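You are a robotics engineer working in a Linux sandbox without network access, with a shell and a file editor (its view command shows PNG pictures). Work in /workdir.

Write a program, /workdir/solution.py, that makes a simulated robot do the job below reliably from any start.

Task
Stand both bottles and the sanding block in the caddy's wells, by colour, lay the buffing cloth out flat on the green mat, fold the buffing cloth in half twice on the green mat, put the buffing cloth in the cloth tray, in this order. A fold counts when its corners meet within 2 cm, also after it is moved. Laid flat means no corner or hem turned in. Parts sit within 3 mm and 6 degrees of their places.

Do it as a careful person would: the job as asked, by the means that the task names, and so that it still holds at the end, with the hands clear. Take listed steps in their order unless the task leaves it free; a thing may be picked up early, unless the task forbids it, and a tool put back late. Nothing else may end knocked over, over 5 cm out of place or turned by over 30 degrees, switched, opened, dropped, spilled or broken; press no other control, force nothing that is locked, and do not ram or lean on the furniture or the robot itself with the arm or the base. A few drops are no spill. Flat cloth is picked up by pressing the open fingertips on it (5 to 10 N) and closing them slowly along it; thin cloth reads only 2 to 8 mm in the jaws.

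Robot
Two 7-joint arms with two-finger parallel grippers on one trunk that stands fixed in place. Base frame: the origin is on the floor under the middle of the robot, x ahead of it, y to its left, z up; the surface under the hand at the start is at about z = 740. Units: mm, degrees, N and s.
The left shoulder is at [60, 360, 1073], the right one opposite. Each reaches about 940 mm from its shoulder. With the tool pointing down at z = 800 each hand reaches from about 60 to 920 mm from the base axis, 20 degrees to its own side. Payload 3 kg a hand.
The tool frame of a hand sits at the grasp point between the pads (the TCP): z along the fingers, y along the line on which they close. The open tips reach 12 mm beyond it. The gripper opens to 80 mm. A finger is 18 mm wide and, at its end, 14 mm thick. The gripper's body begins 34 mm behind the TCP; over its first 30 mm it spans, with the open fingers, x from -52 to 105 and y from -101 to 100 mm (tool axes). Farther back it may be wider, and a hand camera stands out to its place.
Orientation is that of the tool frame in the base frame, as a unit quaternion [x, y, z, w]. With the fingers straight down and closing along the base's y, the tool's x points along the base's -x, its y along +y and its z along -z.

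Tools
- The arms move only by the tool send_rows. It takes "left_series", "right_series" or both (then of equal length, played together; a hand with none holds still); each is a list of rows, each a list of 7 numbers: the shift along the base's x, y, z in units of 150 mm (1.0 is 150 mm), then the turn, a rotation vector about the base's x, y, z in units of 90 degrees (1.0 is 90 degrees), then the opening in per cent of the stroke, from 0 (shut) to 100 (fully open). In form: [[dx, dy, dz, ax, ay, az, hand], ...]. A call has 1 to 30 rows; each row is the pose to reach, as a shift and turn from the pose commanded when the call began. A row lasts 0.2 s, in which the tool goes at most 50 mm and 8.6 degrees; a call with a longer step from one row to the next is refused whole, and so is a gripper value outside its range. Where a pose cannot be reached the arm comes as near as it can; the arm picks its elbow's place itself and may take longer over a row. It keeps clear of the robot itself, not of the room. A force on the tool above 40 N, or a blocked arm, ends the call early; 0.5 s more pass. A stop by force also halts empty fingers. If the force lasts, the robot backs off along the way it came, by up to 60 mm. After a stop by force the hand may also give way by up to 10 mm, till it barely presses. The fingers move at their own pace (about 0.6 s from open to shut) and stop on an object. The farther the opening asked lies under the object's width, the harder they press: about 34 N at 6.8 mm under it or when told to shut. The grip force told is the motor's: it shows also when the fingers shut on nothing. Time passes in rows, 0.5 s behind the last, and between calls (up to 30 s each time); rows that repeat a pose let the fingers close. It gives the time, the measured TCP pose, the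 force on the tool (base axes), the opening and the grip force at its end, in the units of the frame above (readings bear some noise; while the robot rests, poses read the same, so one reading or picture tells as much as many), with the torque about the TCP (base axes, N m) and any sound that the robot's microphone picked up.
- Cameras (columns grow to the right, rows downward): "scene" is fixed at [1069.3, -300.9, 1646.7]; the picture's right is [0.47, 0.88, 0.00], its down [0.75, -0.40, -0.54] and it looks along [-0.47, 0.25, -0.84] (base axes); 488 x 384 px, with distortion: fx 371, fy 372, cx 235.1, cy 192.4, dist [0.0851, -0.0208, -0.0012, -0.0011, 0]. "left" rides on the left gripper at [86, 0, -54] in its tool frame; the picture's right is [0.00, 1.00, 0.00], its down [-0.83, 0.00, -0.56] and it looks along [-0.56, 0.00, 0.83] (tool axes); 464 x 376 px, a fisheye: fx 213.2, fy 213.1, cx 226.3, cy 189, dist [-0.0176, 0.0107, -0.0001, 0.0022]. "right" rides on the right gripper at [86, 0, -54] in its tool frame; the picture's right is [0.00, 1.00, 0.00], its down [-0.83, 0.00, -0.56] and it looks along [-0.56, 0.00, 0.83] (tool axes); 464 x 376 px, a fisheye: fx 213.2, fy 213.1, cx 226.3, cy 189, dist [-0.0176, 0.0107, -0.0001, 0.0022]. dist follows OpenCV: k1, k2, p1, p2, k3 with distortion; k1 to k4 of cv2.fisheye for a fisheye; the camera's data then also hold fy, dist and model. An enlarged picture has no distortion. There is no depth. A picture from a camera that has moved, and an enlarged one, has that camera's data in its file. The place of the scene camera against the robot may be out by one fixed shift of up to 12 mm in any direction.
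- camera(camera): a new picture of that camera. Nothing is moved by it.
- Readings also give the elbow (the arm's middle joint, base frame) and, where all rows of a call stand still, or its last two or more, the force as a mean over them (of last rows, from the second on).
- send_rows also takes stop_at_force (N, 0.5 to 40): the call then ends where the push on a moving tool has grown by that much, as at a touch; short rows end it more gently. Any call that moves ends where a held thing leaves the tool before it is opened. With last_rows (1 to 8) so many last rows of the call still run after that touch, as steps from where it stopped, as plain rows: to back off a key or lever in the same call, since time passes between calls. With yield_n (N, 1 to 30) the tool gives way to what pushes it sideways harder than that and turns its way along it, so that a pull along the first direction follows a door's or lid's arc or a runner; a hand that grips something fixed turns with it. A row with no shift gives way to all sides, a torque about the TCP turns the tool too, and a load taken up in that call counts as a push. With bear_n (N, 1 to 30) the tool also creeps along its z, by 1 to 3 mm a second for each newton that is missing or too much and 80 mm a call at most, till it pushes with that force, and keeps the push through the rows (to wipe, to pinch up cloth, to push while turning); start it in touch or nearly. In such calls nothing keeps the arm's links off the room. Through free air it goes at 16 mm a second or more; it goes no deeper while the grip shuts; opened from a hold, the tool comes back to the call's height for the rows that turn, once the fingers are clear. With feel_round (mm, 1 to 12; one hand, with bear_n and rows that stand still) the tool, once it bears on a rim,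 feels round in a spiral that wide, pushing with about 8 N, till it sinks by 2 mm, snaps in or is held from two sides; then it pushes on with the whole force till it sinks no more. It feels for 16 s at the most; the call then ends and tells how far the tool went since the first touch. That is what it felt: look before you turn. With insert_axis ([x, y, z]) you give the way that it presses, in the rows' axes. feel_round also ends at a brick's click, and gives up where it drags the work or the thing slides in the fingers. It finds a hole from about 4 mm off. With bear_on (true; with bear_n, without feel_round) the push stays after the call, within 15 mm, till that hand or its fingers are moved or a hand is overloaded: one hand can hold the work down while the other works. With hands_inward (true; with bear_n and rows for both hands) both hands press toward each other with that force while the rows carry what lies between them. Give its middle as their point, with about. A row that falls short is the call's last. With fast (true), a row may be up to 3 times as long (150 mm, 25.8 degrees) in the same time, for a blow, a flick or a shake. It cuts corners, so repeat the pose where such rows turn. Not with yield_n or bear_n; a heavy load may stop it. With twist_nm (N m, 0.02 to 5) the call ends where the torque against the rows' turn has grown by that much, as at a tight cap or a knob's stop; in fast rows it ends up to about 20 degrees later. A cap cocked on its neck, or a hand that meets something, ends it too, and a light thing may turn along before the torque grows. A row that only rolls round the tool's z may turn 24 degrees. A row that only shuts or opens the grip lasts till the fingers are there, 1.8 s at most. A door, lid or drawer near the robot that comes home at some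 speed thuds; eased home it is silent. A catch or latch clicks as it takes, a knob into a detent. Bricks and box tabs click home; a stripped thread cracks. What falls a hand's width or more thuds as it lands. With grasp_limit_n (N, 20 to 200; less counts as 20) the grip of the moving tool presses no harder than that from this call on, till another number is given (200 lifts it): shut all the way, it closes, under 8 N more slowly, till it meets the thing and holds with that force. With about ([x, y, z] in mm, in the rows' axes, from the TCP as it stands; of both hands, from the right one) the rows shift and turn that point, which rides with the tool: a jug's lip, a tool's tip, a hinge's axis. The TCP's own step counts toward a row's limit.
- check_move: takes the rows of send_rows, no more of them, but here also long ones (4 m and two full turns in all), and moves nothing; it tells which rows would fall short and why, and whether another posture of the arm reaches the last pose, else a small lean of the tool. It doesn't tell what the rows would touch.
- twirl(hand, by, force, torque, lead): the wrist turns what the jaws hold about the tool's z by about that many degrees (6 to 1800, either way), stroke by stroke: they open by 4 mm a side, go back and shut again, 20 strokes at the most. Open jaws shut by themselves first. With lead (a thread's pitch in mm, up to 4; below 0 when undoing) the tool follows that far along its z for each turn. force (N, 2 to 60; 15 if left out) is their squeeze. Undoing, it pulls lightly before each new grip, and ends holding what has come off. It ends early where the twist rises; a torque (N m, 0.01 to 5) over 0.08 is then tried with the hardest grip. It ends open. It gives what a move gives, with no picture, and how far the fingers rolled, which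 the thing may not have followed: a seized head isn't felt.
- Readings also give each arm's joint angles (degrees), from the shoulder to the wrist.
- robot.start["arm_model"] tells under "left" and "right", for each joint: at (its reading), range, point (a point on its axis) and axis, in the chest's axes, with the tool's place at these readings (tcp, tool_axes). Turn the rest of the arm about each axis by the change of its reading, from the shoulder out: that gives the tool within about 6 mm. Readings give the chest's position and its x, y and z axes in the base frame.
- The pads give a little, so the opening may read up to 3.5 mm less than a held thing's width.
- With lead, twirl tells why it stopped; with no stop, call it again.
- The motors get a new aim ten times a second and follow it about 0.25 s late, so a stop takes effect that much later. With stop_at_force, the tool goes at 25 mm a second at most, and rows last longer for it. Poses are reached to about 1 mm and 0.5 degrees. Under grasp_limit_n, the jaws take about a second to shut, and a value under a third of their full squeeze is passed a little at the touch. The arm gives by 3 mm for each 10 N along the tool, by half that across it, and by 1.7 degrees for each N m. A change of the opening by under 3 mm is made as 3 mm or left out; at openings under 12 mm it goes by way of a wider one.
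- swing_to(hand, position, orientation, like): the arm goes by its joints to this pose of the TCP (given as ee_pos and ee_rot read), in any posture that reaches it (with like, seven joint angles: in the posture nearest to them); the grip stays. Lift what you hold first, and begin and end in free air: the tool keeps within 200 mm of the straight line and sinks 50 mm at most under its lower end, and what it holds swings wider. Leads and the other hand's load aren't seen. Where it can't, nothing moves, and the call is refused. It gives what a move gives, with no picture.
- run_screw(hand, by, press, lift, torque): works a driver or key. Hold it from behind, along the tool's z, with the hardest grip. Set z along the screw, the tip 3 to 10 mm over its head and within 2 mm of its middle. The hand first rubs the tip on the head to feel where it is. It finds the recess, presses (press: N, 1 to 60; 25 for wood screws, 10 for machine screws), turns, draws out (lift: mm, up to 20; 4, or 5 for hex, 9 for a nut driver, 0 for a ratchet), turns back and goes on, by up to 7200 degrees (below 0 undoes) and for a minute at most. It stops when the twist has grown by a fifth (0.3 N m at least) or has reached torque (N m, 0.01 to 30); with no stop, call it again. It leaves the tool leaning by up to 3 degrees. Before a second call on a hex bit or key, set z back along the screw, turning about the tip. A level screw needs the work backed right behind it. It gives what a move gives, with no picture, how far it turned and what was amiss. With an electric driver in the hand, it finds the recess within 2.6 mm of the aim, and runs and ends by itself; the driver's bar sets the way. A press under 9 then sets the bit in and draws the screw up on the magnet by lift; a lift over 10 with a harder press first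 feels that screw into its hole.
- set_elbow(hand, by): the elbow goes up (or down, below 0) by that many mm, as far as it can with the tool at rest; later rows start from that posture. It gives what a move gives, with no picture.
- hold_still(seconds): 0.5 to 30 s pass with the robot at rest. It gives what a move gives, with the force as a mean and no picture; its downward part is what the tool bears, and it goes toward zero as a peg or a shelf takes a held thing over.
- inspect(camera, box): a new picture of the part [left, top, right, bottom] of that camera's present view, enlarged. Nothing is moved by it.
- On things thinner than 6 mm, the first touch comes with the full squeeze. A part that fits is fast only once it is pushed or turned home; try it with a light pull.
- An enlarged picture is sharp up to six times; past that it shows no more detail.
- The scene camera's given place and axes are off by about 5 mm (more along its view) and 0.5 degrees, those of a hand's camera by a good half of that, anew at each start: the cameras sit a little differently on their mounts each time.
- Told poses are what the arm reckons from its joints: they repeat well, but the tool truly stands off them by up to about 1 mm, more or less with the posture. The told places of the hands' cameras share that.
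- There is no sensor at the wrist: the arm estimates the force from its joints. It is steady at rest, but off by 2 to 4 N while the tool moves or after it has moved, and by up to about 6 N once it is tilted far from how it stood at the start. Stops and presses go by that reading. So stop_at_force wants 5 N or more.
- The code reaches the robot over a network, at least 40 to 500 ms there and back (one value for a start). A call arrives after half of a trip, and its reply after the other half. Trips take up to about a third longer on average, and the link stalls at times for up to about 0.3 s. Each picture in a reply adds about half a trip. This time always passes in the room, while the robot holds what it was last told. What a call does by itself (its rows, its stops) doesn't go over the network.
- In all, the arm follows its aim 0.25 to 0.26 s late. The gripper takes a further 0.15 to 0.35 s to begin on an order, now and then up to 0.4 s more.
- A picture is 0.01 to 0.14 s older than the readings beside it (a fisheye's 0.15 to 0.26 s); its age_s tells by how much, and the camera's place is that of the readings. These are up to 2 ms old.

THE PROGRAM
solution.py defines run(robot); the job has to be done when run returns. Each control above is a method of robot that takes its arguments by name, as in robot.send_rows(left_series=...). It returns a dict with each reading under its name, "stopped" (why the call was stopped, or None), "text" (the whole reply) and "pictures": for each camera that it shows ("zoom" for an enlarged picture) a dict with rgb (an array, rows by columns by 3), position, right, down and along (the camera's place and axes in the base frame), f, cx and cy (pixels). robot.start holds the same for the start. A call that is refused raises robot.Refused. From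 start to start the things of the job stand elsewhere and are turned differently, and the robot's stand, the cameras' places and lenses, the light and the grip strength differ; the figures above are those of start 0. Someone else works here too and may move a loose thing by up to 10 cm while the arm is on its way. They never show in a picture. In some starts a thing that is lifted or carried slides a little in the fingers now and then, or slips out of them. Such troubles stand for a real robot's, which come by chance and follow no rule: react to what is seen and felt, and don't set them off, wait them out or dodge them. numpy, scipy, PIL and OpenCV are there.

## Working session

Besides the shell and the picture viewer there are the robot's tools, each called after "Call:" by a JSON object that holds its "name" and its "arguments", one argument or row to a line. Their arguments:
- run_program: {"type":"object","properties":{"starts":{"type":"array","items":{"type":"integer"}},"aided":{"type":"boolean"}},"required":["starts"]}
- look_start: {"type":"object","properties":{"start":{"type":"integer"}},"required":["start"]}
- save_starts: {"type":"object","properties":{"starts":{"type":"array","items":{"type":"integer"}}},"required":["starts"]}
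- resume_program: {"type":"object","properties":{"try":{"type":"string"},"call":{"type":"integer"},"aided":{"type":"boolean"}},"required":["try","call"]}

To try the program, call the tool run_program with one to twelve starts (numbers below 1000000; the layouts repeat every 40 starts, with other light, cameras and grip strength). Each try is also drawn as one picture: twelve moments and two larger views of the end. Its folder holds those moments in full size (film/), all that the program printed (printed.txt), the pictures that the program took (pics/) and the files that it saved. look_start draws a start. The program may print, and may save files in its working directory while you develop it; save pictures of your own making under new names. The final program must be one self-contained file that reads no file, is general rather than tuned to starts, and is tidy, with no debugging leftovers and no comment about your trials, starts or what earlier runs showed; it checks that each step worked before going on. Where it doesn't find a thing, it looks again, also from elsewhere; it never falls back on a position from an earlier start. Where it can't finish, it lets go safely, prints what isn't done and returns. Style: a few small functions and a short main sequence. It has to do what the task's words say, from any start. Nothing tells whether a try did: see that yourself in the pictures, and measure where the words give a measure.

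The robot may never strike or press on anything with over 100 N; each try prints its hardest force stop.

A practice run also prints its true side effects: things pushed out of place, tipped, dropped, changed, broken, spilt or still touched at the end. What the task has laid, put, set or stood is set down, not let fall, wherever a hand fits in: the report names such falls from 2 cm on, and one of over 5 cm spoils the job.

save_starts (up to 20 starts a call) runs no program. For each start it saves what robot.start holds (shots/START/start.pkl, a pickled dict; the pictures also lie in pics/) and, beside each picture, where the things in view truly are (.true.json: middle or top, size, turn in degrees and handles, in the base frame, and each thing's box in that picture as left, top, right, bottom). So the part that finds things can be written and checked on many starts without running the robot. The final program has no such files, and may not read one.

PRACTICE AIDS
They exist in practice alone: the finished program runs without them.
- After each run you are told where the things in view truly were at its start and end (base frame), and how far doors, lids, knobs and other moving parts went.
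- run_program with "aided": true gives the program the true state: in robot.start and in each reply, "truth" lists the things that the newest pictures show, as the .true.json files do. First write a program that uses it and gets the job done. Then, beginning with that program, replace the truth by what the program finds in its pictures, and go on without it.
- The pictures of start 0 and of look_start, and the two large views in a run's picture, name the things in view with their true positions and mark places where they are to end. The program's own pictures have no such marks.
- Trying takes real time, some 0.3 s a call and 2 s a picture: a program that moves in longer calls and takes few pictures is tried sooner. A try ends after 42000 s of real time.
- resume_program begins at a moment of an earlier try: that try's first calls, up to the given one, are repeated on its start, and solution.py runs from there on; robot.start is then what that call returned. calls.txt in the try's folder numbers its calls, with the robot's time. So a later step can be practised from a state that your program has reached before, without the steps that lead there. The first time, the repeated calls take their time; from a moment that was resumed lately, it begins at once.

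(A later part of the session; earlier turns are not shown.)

View /workdir/dev/m1.png

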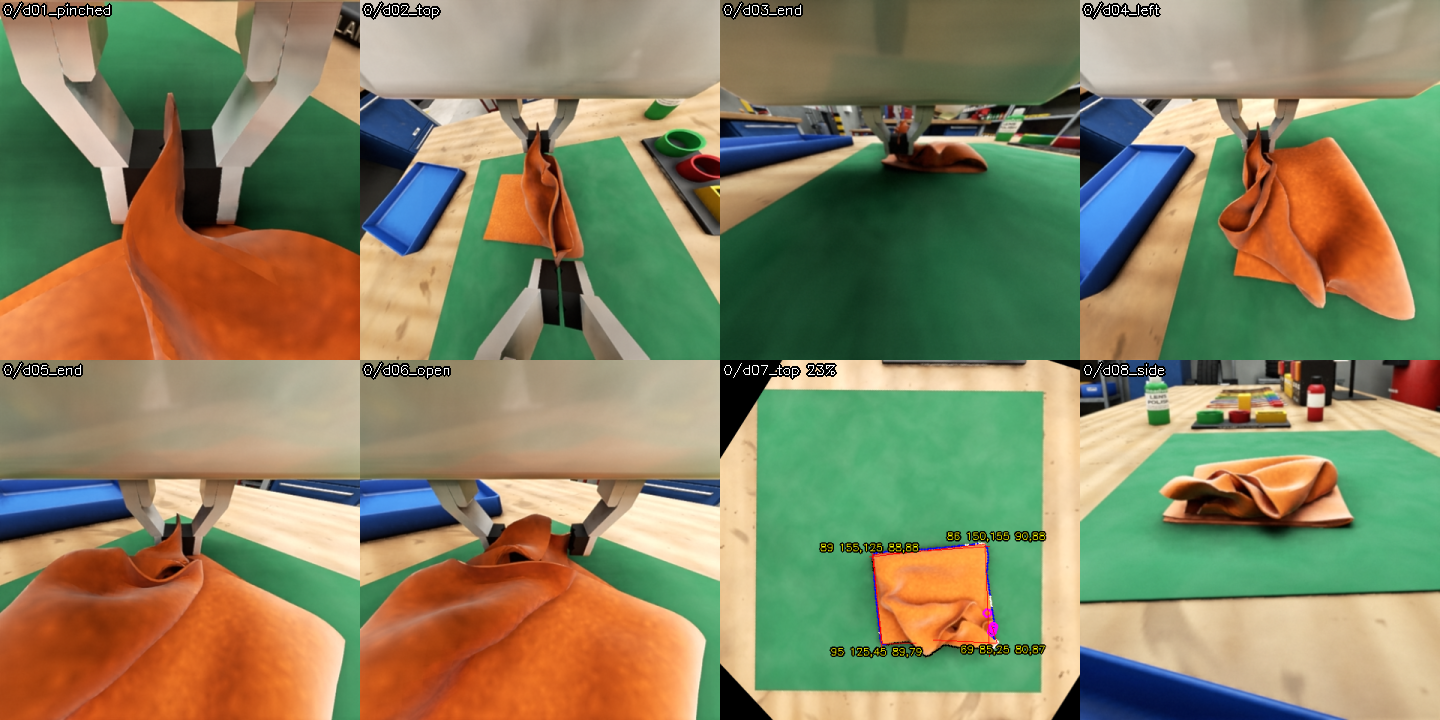

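```bash
cd /workdir; ls; ls src dev; wc -l src/*; cat src/a_core.py
```

```text
dev
old
pics
runs
shots
solution.py
src
start0
dev:
b.sh
base.py
col.py
dbg.py
e1.py
e10.py
e2.py
e3.py
e4.py
e5.py
e6.py
e7.py
e8.py
e9.py
f1.py
f2.py
f3.py
f4.py
f5.py
f6.py
f7.py
f8.py
f9.py
g1.py
g2.py
g3.py
g4.py
g5.py
g6.py
g7.py
g8.py
h1.py
h2.py
h3.py
h4.py
h5.py
h6.py
h7.py
h8.py
h9.py
i1.py
i2.py
m1.png
m2.png
meas.py
mont.py
p2.py
p3.py
s.sh
t1.py
t2.py
t3.py
t4.py
t5.py
t6.py
tab.py
tab2.py
vp.py
vt.py

src:
a_core.py
b_see.py
c1_partsee.py
c2_parts.py
d_clothsee.py
e_spread.py
  263 src/a_core.py
  187 src/b_see.py
  212 src/c1_partsee.py
  204 src/c2_parts.py
  104 src/d_clothsee.py
  162 src/e_spread.py
 1132 total
import itertools

import cv2
import numpy as np
from scipy import ndimage, optimize
from scipy.spatial.transform import Rotation as Rot

HANDS = ('left', 'right')
SIDE = {'left': 1, 'right': -1}
OTHER = {'left': 'right', 'right': 'left'}
SHOULDER = {h: np.array([60.0, 360.0 * SIDE[h], 1073.0]) for h in HANDS}
UPPER_ARM, FOREARM = 327.0, 393.0
ARM_SPAN = 703.0        # shoulder to wrist, a little short of the stretched arm
TIP = 12.0              # fingertips beyond the TCP
BENCH = 740.0
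MAT = 742.0
TRAY_SIZE, TRAY_FLOOR, TRAY_RIM = 210.0, 744.0, 765.0
CLEAR = 1190.0          # TCP height above everything on the bench
LENS = np.array([86.0, 0.0, -54.0])     # hand camera in the tool frame


class Failed(Exception):
    """A step could not be done."""


# ---------------------------------------------------------------- geometry

def norm(v):
    return float(np.linalg.norm(v))


def unit(v):
    return np.asarray(v, float) / (norm(v) + 1e-9)


def wrap(angle, period=360):
    return (angle + period / 2) % period - period / 2


def heading(v):
    return float(np.degrees(np.arctan2(v[1], v[0])))


def way(angle):
    return np.array([np.cos(np.radians(angle)), np.sin(np.radians(angle))])


def left_of(v):
    return np.array([-v[1], v[0]])


class Rect:
    """A rectangle on the bench; its axis u points away from the robot, v to the left."""

    def __init__(self, centre, angle, size):
        quarter = round(angle / 90)
        self.centre, self.angle = np.asarray(centre[:2], float), angle - 90 * quarter
        self.size = np.array(size[::-1] if quarter % 2 else size, float)
        self.axes = np.array([way(self.angle), way(self.angle + 90)])

    def at(self, u, v):
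        return self.centre + np.array([u, v]) @ self.axes

    def local(self, xy):
        return (np.asarray(xy) - self.centre) @ self.axes.T

    def inset(self, xy):
        """How far inside the border points lie."""
        return (self.size / 2 - np.abs(self.local(xy))).min(-1)


def pose(xy, z, yaw=0.0, lean=(0, 0), gap=80.0):
    """A hand's pose: place, turn about the vertical, the way the fingers lean (degrees), opening."""
    return np.array([xy[0], xy[1], z, yaw, lean[0], lean[1], gap], float)


def changed(q, xy=None, z=None, yaw=None, lean=None, gap=None):
    q = q.copy()
    for where, value in ((slice(0, 2), xy), (2, z), (3, yaw), (slice(4, 6), lean), (6, gap)):
        if value is not None:
            q[where] = value
    return q


def tool_rot(q):
    return (Rot.from_rotvec([q[5], -q[4], 0], degrees=True) * Rot.from_euler('z', q[3], degrees=True)
            * Rot.from_quat([0, 1, 0, 0]))


def finger_way(q):
    tilt = np.radians(np.hypot(q[4], q[5]))
    return np.array([*unit(q[4:6]) * np.sin(tilt), -np.cos(tilt)])


def outward(hand, xy):
    return unit(np.asarray(xy[:2]) - SHOULDER[hand][:2])


def nearer_hand(xy):
    return 'left' if xy[1] > 0 else 'right'


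def stretch(hand, q):
    """Distance from the shoulder to the wrist that a pose needs."""
    axis = finger_way(q)
    v = q[:3] - 207 * axis - SHOULDER[hand]
    along = v @ axis
    return float(np.hypot(along, norm(v - along * axis) - 88))


def wrist_bend(hand, q):
    """Angle between the forearm and the fingers; near zero the wrist would have to spin round."""
    lean = q[4:6] @ outward(hand, q)
    wrist = [norm(q[:2] - SHOULDER[hand][:2]), q[2] - SHOULDER[hand][2]] + 207 * way(90 + lean) - 88 * way(lean)
    cosine = (norm(wrist) ** 2 + FOREARM ** 2 - UPPER_ARM ** 2) / (2 * norm(wrist) * FOREARM)
    return 78 + heading(wrist) - np.degrees(np.arccos(min(cosine, 1))) - lean


def leaned_out(hand, q, span=ARM_SPAN):
    """The pose with the fingers leaning outward as far as the arm's length calls for."""
    best = q
    for extra in range(1, 60):
        if stretch(hand, best) <= span:
            break
        trial = changed(q, lean=q[4:6] + extra * outward(hand, q))
        if stretch(hand, trial) > stretch(hand, best):
            break
        best = trial
    return best


def easy_yaw(hand, xy):
    """The yaw at which the last joint is in the middle of its range."""
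    return heading(outward(hand, xy)) - 45 * SIDE[hand]


def yaw_for(hand, xy, yaw, period=360):
    return easy_yaw(hand, xy) + wrap(yaw - easy_yaw(hand, xy), period)


def clearance(q, points):
    """How near the fingers, the gripper's body, its camera and the wrist come to any of the points,
    and all but the fingers to the bench."""
    axes = tool_rot(q).as_matrix()
    local = (points - q[:3]) @ axes
    local[:, 1] = np.abs(local[:, 1])
    pad = q[6] / 2
    boxes = np.array([[(-9, pad, -12), (9, pad + 15, TIP)], [(-12, pad, -34), (12, pad + 28, -12)],
                      [(-36, -101, -110), (36, 101, -34)], [(-52, -32, -110), (105, 32, -34)],
                      [(-60, -60, -280), (60, 60, -110)]])
    outside = np.maximum(boxes[:, None, 0] - local, local - boxes[:, None, 1])
    above = q[2] - BENCH + (boxes[2:] * axes[2]).min(1).sum(1).min()
    return float(min(above, (np.linalg.norm(np.maximum(outside, 0), axis=2) + np.minimum(outside.max(2), 0)).min()))


def awkwardness(hand, q, obstacles):
    """A cost that is small for a roomy pose in easy reach, and over 100 for one that cannot be taken."""
    room, far = clearance(q, obstacles), stretch(hand, q)
    twist = abs(q[3] - easy_yaw(hand, q))
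    return (max(0, 20 - room) + 30 * max(0, 6 - room) + 0.2 * max(0, far - ARM_SPAN + 25) + 10 * max(0, far - ARM_SPAN)
            + 0.02 * twist + 4 * max(0, twist - 140) + 2 * max(0, 18 - wrist_bend(hand, q)))


# ---------------------------------------------------------------- the arms

class Rig:
    """Moves the hands through absolute poses and keeps the newest readings."""

    def __init__(self, robot):
        self.robot = robot
        self.read = robot.start
        self.mount = {h: np.zeros(6) for h in HANDS}
        self.aim = {h: self.measured(h, min(self.opening(h), 80.0)) for h in HANDS}

    def pos(self, hand):
        return np.array(self.read[hand + '_ee_pos'], float)

    def rot(self, hand):
        return Rot.from_quat(self.read[hand + '_ee_rot'])

    def opening(self, hand):
        return float(self.read[hand + '_opening'])

    def measured(self, hand, gap):
        p, axis = self.pos(hand), self.rot(hand).apply([0, 0, 1])
        q = pose(p, p[2], 0, unit(axis[:2]) * np.degrees(np.arccos(np.clip(-axis[2], -1, 1))), gap)
        roll = (tool_rot(q).inv() * self.rot(hand)).as_rotvec(degrees=True)[2]
        return changed(q, yaw=yaw_for(hand, p, -roll))

    def trace(self, ways, step, span):
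        """Poses, one a row, along straight lines through each hand's waypoints."""
        now = {h: self.measured(h, self.aim[h][6]) for h in ways}
        rows = {h: [] for h in ways}
        for i in range(max(len(w) for w in ways.values())):
            goal = {h: w[min(i, len(w) - 1)] for h, w in ways.items()}
            part = np.linspace(0, 1, 41)
            fine = {h: np.array([leaned_out(h, now[h] + (goal[h] - now[h]) * t, span) if t else now[h] for t in part])
                    for h in ways}
            cost = np.full(40, 1e-4)
            for path in fine.values():
                d = np.diff(path, axis=0)
                turn = np.hypot(d[:, 3], np.hypot(d[:, 4], d[:, 5])) + 0.3 * np.hypot(d[:, 4], d[:, 5])
                cost = np.maximum(cost, np.maximum(np.linalg.norm(d[:, :3], axis=1) / step, turn / 7.8))
            run = np.r_[0, np.cumsum(cost)]
            marks = np.linspace(0, run[-1], int(np.ceil(run[-1])) + 1)[1:]
            for h, path in fine.items():
                rows[h] += list(np.array([np.interp(marks, run, column) for column in path.T]).T)
                now[h] = path[-1]
        return rows

    def move(self, ways, step=45.0, hold=0, exact=False, **options):
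        """ways: {hand: [pose, ...]}. Unless exact, far hands lean outward. Returns why it was stopped, or None."""
        rows = {h: r + [r[-1]] * hold for h, r in self.trace(ways, step, np.inf if exact else ARM_SPAN).items()}
        base = {h: (self.pos(h), self.rot(h)) for h in ways}
        self.aim.update({h: w[-1].copy() for h, w in ways.items()})
        for first in range(0, len(next(iter(rows.values()))), 30):
            series = {}
            for h in ways:
                part, (p, r) = rows[h][first:first + 30], base[h]
                series[h + '_series'] = [
                    [*((q[:3] - p) / 150).tolist(), *((tool_rot(q) * r.inv()).as_rotvec(degrees=True) / 90).tolist(),
                     float(np.clip(q[6] / 0.8, 0, 100))] for q in part]
                base[h] = (part[-1][:3], tool_rot(part[-1]))
            self.read = self.robot.send_rows(**series, **options)
            if self.read['stopped'] or any(norm(self.pos(h) - base[h][0]) > 9 for h in ways):
                return self.read['stopped'] or 'out of reach'
        return None

    def rise(self, hand, z):
        return self.move({hand: [changed(self.measured(hand, self.aim[hand][6]), z=z)]}, step=25, exact=True)

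    def settle(self, hand, elbow=0):
        """In free air, swings an arm that is wound up or short of its aim into a plain posture,
        with the elbow this far inward."""
        joints, q = self.read[hand + '_joint angles'], leaned_out(hand, self.aim[hand])
        if abs(joints[2] + elbow) > 18 or abs(joints[4]) > 80 or norm(self.pos(hand) - q[:3]) > 9:
            out = heading(outward(hand, q))
            plain = [elbow - SIDE[hand] * out, joints[1], -elbow, joints[3], 0, 70, float(SIDE[hand] * (q[3] - out))]
            t = self.read['t']  # DBG
            try:
                self.read = self.robot.swing_to(hand=hand, position=q[:3].tolist(),
                                                orientation=tool_rot(q).as_quat().tolist(), like=plain)
            except self.robot.Refused:
                self.aim[hand] = self.measured(hand, q[6])
            log('settle', hand, joints, '->', self.read[hand + '_joint angles'], round(self.read['t'] - t, 1), self.read['stopped'])

    def grip(self, hands, gaps, **options):
        """Takes the fingers through these openings, a row each, with the hands at rest."""
        rows = [[0, 0, 0, 0, 0, 0, float(g / 0.8)] for g in gaps]
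        self.read = self.robot.send_rows(**{h + '_series': rows for h in hands}, **options)
        for h in hands:
            self.aim[h][6] = gaps[-1]
        return self.read['stopped']


def parked(hand):
    return pose((520, 330 * SIDE[hand]), CLEAR)


def park(rig, hands=HANDS):
    rig.move({h: [changed(rig.aim[h], z=max(rig.aim[h][2], 950)), parked(h)] for h in hands})
    for hand in hands:
        rig.settle(hand)
```

```bash
cd /workdir; cat src/b_see.py src/d_clothsee.py
```

```text
# ---------------------------------------------------------------- cameras

def project(cam, points):
    d = np.atleast_2d(np.asarray(points, float)) - cam['position']
    x, y, z = d @ cam['right'], d @ cam['down'], d @ cam['along']
    k = cam.get('dist')
    if k is not None and cam.get('model') == 'fisheye':
        r = np.hypot(x, y) + 1e-9
        t = np.arctan2(r, z)
        scale = t * np.polyval([k[3], k[2], k[1], k[0], 1], t * t) / r
        a, b = x * scale, y * scale
    else:
        a, b = x / np.maximum(z, 1), y / np.maximum(z, 1)
        if k is not None:
            r2 = np.minimum(a * a + b * b, 2.0)
            scale = np.polyval([k[4], k[1], k[0], 1], r2)
            a, b = (a * scale + 2 * k[2] * a * b + k[3] * (r2 + 2 * a * a),
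                    b * scale + k[2] * (r2 + 2 * b * b) + 2 * k[3] * a * b)
    return np.stack([cam['f'] * a + cam['cx'], cam.get('fy', cam['f']) * b + cam['cy']], 1)


def turned(cam, turn, position):
    return dict(cam, position=position, **{a: turn.apply(np.array(cam[a])) for a in ('right', 'down', 'along')})


def remounted(cam, mount):
    """A hand's camera shifted (mm) and turned (degrees) in the tool's axes."""
    shift, turn = cam['tool'].apply(np.reshape(mount, (2, 3)))
    return turned(cam, Rot.from_rotvec(turn, degrees=True), cam['position'] + shift)


def picture(rig, hand, points=None):
    """A picture of a hand's camera; with points, an enlarged one of the part that holds them."""
    if points is None:
        cam = rig.robot.camera(camera=hand)['pictures'][hand]
    else:
        start = rig.robot.start
        whole = turned(start['pictures'][hand], rig.rot(hand) * Rot.from_quat(start[hand + '_ee_rot']).inv(),
                       rig.pos(hand) + rig.rot(hand).apply(LENS))
        size, uv = np.array(whole['rgb'].shape[1::-1]), project(whole, points)
        low, high = np.clip(uv.min(0), 0, size - 24), np.clip(uv.max(0) + 1, 24, size)
        box = [int(v) for v in (*low, *np.maximum(high, low + 24))]
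        cam = rig.robot.inspect(camera=hand, box=box)['pictures']['zoom']
    return remounted(dict(cam, tool=rig.rot(hand)), rig.mount[hand])


def view_pose(target, distance, yaw, lean=(0, 0)):
    """A pose that has the target in the part of the hand camera's picture that the fingers leave free."""
    q = pose((0, 0), 0, yaw, lean)
    sight = np.array([-np.sin(np.radians(18)), 0, np.cos(np.radians(18))])
    q[:3] = np.asarray(target) - tool_rot(q).apply(LENS + distance * sight)
    return q


def hsv(rgb):
    """Hue in degrees, saturation and value from 0 to 1."""
    return cv2.split(cv2.cvtColor(rgb.astype(np.float32) / 255, cv2.COLOR_RGB2HSV))


class Plan:
    """A picture laid onto a level plane: a square map round a point."""

    def __init__(self, cam, centre, half, z, grain=1.0):
        self.cam, self.grain, self.origin = cam, grain, np.asarray(centre[:2], float) - half
        steps = np.arange(0, 2 * half, grain)
        self.x, self.y = np.meshgrid(self.origin[0] + steps, self.origin[1] + steps)
        self.points = np.stack([self.x.ravel(), self.y.ravel(), np.full(self.x.size, z)], 1)
        uv = project(cam, self.points).astype(np.float32).reshape(*self.x.shape, 2)
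        height, width = cam['rgb'].shape[:2]
        self.seen = (uv[..., 0] >= 0) & (uv[..., 0] <= width - 1) & (uv[..., 1] >= 0) & (uv[..., 1] <= height - 1)
        self.rgb = cv2.remap(cam['rgb'], uv, None, cv2.INTER_LINEAR)

    def place(self, pixels):
        return self.origin + np.asarray(pixels, float).reshape(-1, 2) * self.grain

    def sample(self, image, xy):
        return ndimage.map_coordinates(image, ((np.atleast_2d(xy) - self.origin) / self.grain).T[::-1],
                                       order=1, mode='nearest')


# ---------------------------------------------------------------- finding rigid things

def box_body(length, width, low, high):
    return np.array([[a * length / 2, b * width / 2, z] for a in (-1, 1) for b in (-1, 1) for z in (low, high)])


def round_body(diameter, low, high):
    return np.array([[*way(a) * diameter / 2, z] for a in range(0, 360, 10) for z in (low, high)])


def put(body, place):
    """A body's points at a place: x, y, z and the turn about the vertical."""
    c, s = way(place[3])
    return body @ np.array([[c, s, 0], [-s, c, 0], [0, 0, 1]]) + place[:3]


def colour_mask(rgb, colour):
    hue, sat, val = hsv(cv2.GaussianBlur(rgb, (0, 0), 0.6))
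    if colour == 'dark':
        return (val < 0.16) | ((val < 0.68) & (sat < np.maximum(0.2, 0.75 - 1.2 * val)))
    if colour == 'yellow':      # pale in the light, a deep brown in the shade
        return (hue > np.minimum(16 + 28 * val, 33)) & (hue < 70) & (sat > np.clip(1.5 - hue / 50, 0.35, 0.72)) & (val > 0.1)
    middle, spread, least = {'green': (135, 45, 0.25), 'blue': (215, 25, 0.3), 'red': (354, 17, 0.45)}[colour]
    return (np.abs(wrap(hue - middle)) < spread) & (sat > least) & (val > 0.08)


def find_edges(cam, mask, body, place, reach, count=64):
    """Follows a convex body's silhouette and finds the border of its colour within reach (mm) of it.
    Returns the body's points, and for each the line in the picture that it should fall on, scaled to mm."""
    uv = project(cam, put(body, place))
    hull = cv2.convexHull(uv.astype(np.float32), returnPoints=False)[:, 0]
    hull = np.r_[hull, hull[0]]
    sides = np.diff(uv[hull], axis=0)
    run = np.r_[0, np.cumsum(np.linalg.norm(sides, axis=1))]
    marks = (np.arange(count) + 0.5) * run[-1] / count
    own = np.stack([np.interp(marks, run, c) for c in body[hull].T], 1)
    normal = sides[np.searchsorted(run, marks) - 1][:, ::-1] * [1, -1]
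    normal /= np.linalg.norm(normal, axis=1, keepdims=True)
    scale = norm(put(body, place).mean(0) - cam['position']) / cam['f']
    steps = np.arange(-reach / scale - 2, reach / scale + 2, 0.5)
    between = steps[:-1] + 0.25
    start = project(cam, put(own, place))
    lines = (start[:, None] + steps[:, None] * normal[:, None]).astype(np.float32)
    inside = cv2.remap(mask.astype(np.float32), lines, None, cv2.INTER_LINEAR, borderMode=cv2.BORDER_REPLICATE) > 0.5
    border = inside[:, :-1] & ~inside[:, 1:] & (np.abs(between) <= reach / scale)
    nearest = between[np.where(border, np.abs(between), np.inf).argmin(1)]
    shades = cv2.remap(cam['rgb'].astype(np.float32), lines, None, cv2.INTER_LINEAR)
    weight = ((np.diff(shades, axis=1) ** 2).sum(2) + 1e-6) * (np.abs(between - nearest[:, None]) <= 1.5)
    offset = (normal * start).sum(1) + weight @ between / weight.sum(1)
    found = border.any(1)
    return own[found], scale * normal[found], scale * offset[found]


def fit(views, place, reaches=(12, 6, 3), with_mount=False):
    """Fits bodies that share one place to pictures, if asked together with the camera's mount.
    views: (camera, mask, body). Returns the place, the share of the silhouettes found there, and the mount."""
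    views = [(cam, ndimage.binary_fill_holes(mask), body) for cam, mask, body in views]
    trust = np.array([1e-3, 1e-3, 1e-2, 0.5, 0.5, 0.5, 5, 5, 5])[:9 if with_mount else 3]

    def unpack(x):
        cams = [remounted(cam, x[3:]) if with_mount else cam for cam, _, _ in views]
        return np.asarray(place, float) + [x[0], x[1], 0, x[2]], cams

    def misfit(x):
        at, cams = unpack(x)
        return np.concatenate([(project(cam, put(own, at)) * normal).sum(1) - offset
                               for cam, (own, normal, offset) in zip(cams, edges)])

    x = np.zeros(len(trust))
    for reach in reaches:
        at, cams = unpack(x)
        edges = [find_edges(cam, mask, body, at, reach) for cam, (_, mask, body) in zip(cams, views)]
        x = optimize.least_squares(lambda x: np.r_[trust * x, np.arctan(misfit(x) * 2 / reach) * reach / 2],
                                   x, max_nfev=20).x
    at, cams = unpack(x)
    tolerance = max(1.5, 1.3 * norm(at[:3] - cams[0]['position']) / cams[0]['f'])
    return at, (np.abs(misfit(x)) < tolerance).sum() / (64 * len(views)), x[3:]


def find_sheet(cams, colour, size, z):
    """A rectangular patch of one colour and about this size, from the camera that is nearest to it."""
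    found = []
    for cam in cams:
        plan = Plan(cam, (680, 0), 800, z, 2.5)
        mask = ndimage.binary_opening(colour_mask(plan.rgb, colour), iterations=3)
        for contour in cv2.findContours(mask.astype(np.uint8), cv2.RETR_EXTERNAL, cv2.CHAIN_APPROX_SIMPLE)[0]:
            points = plan.place(contour).astype(np.float32)
            centre, sides, angle = cv2.minAreaRect(points)
            if max(abs(s / size - 1) for s in sides) < 0.14 and cv2.contourArea(points) > 0.6 * size ** 2:
                found.append((norm(centre - cam['position'][:2]), Rect(centre, angle, sides)))
    return min(found, key=lambda f: f[0])[1] if found else None


def survey(rig):
    """Finds the mat and the tray from high above."""
    mat = tray = None
    for shift in ((0, 0), (90, -90), (-70, 60)):
        rig.move({h: [changed(rig.aim[h], z=CLEAR), changed(parked(h), xy=parked(h)[:2] + shift * np.array([1, SIDE[h]]))]
                  for h in HANDS}, hold=1)
        cams = [picture(rig, h) for h in HANDS]
        mat = mat or find_sheet(cams, 'green', 380, MAT)
        tray = tray or find_sheet(cams, 'blue', TRAY_SIZE, TRAY_RIM - 6)
        if mat and tray:
            return mat, tray
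    raise Failed('the tray was not found' if mat else 'the mat was not found')


# ---------------------------------------------------------------- seeing the cloth

def cloth_mask(plan, mat):
    """The largest orange patch of a map; on the mat, all that is not green belongs to it."""
    hue, sat, val = hsv(cv2.GaussianBlur(plan.rgb, (0, 0), 0.7))
    orange = np.where((hue > 8) & (hue < 40) & (val > 0.08) & plan.seen, sat - 0.015 * (hue - 30), 0)
    labels, count = ndimage.label(ndimage.binary_opening(orange > 0.62, iterations=2))
    if not count:
        return labels > 0
    core = labels == 1 + np.argmax(np.bincount(labels.ravel())[1:])
    inset = mat.inset(plan.points[:, :2]).reshape(hue.shape)
    green = ndimage.binary_opening((hue > 90) & (hue < 190) & (sat > 0.25) & (inset > -12))
    on_mat = np.zeros(hue.shape, np.uint8)
    if green.any():
        cv2.fillConvexPoly(on_mat, cv2.convexHull(cv2.findNonZero(green.astype(np.uint8))), 1)
    on_mat = ndimage.binary_erosion(on_mat, iterations=2) | (inset > 10)
    pale = on_mat & ((hue < 70) | (hue > 340)) & (val > 0.12) & (sat > 0.12) & plan.seen
    return ndimage.binary_fill_holes(ndimage.binary_dilation(core, iterations=40, mask=pale | (orange > 0.56)))


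def outline_of(plan, mask):
    """The mask's border, anticlockwise, a point every millimetre."""
    found = cv2.findContours(mask.astype(np.uint8), cv2.RETR_EXTERNAL, cv2.CHAIN_APPROX_NONE)[0]
    points = ndimage.gaussian_filter1d(plan.place(max(found, key=len)), 1.5, axis=0, mode='wrap')
    if cv2.contourArea(points.astype(np.float32), True) < 0:
        points = points[::-1]
    points = np.vstack([points, points[:1]])
    run = np.r_[0, np.cumsum(np.linalg.norm(np.diff(points, axis=0), axis=1))]
    return np.stack([np.interp(np.arange(0, run[-1]), run, c) for c in points.T], 1)


def fit_line(points):
    middle = points.mean(0)
    direction = np.linalg.svd(points - middle, full_matrices=False)[2][0]
    return middle, direction * np.sign(direction @ (points[-1] - points[0]))


def straight_run(points, slack=3.5):
    """How many of the points, from the first on, lie along one line."""
    count = 25
    while count + 5 < len(points):
        middle, direction = fit_line(points[6:count + 5])
        if np.abs((points[6:count + 5] - middle) @ left_of(direction)).max() > slack + count / 100:
            break
        count += 5
    return count


class Corner:
    """A convex point of the outline, with the two edges that leave it."""

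    def __init__(self, view, index):
        ring = np.roll(view.outline, -index, axis=0)
        self.tip, self.index = ring[0], index
        self.sides = (ring, np.roll(ring[::-1], 1, axis=0))
        self.lengths = [straight_run(side[:340]) for side in self.sides]
        self.ways = [fit_line(side[6:min(n, 70)])[1] for side, n in zip(self.sides, self.lengths)]
        self.angle = (heading(self.ways[1]) - heading(self.ways[0])) % 360
        self.inward = unit(self.ways[0] + self.ways[1])
        self.light = [np.roll(view.light, -index)[::sign][8:max(n - 15, 25)].mean()
                      for sign, n in zip((1, -1), self.lengths)]


class ClothView:
    """The cloth as seen from above."""

    def __init__(self, plan, mat):
        self.plan, self.mask = plan, cloth_mask(plan, mat)
        self.area = self.mask.sum() * plan.grain ** 2
        if self.area < 3000:
            raise Failed('the cloth is not in view')
        self.centre = np.array([plan.x[self.mask].mean(), plan.y[self.mask].mean()])
        self.outline = outline_of(plan, self.mask)
        ahead, behind = (np.roll(self.outline, n, axis=0) - self.outline for n in (-14, 14))
        chord = ahead - behind
        self.normal = chord[:, ::-1] * [1, -1] / np.linalg.norm(chord, axis=1, keepdims=True)
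        value = cv2.GaussianBlur(plan.rgb.max(2).astype(np.float32), (0, 0), 1.5)
        near, far = (plan.sample(value, self.outline + d * self.normal) for d in (6, 22))
        self.light = np.clip(near / np.maximum(far, 1), 0, 1.02)
        angle = np.degrees(np.arctan2(behind[:, 1], behind[:, 0]) - np.arctan2(ahead[:, 1], ahead[:, 0])) % 360
        sharp = (angle == ndimage.minimum_filter1d(angle, 25, mode='wrap')) & (angle < 145)
        self.corners = [Corner(self, i) for i in np.flatnonzero(sharp)]


def look_down(rig, xy, half, turn=0):
    """An enlarged picture of the bench round a point, taken from above."""
    hand = nearer_hand(xy)
    out = outward(hand, xy)
    for lean in range(-12, 40, 4):
        q = view_pose([*xy, MAT], max(1.9 * half, 320), heading(out) - SIDE[hand] * turn, (lean + turn / 5) * out)
        if stretch(hand, q) < ARM_SPAN:
            break
    if norm(rig.aim[OTHER[hand]][:3] - parked(OTHER[hand])[:3]) > 1:
        park(rig, [OTHER[hand]])
    rig.move({hand: [changed(rig.aim[hand], z=max(rig.aim[hand][2], 950)), q]}, hold=1)
    rig.settle(hand)
    return picture(rig, hand, put(box_body(2 * half, 2 * half, 0, 0), [*xy, MAT, q[3]]))


def see_cloth(rig, mat, xy=None, half=235):
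    xy = mat.centre if xy is None else xy
    return ClothView(Plan(look_down(rig, xy, half), xy, half + 40, MAT + 1), mat)
```

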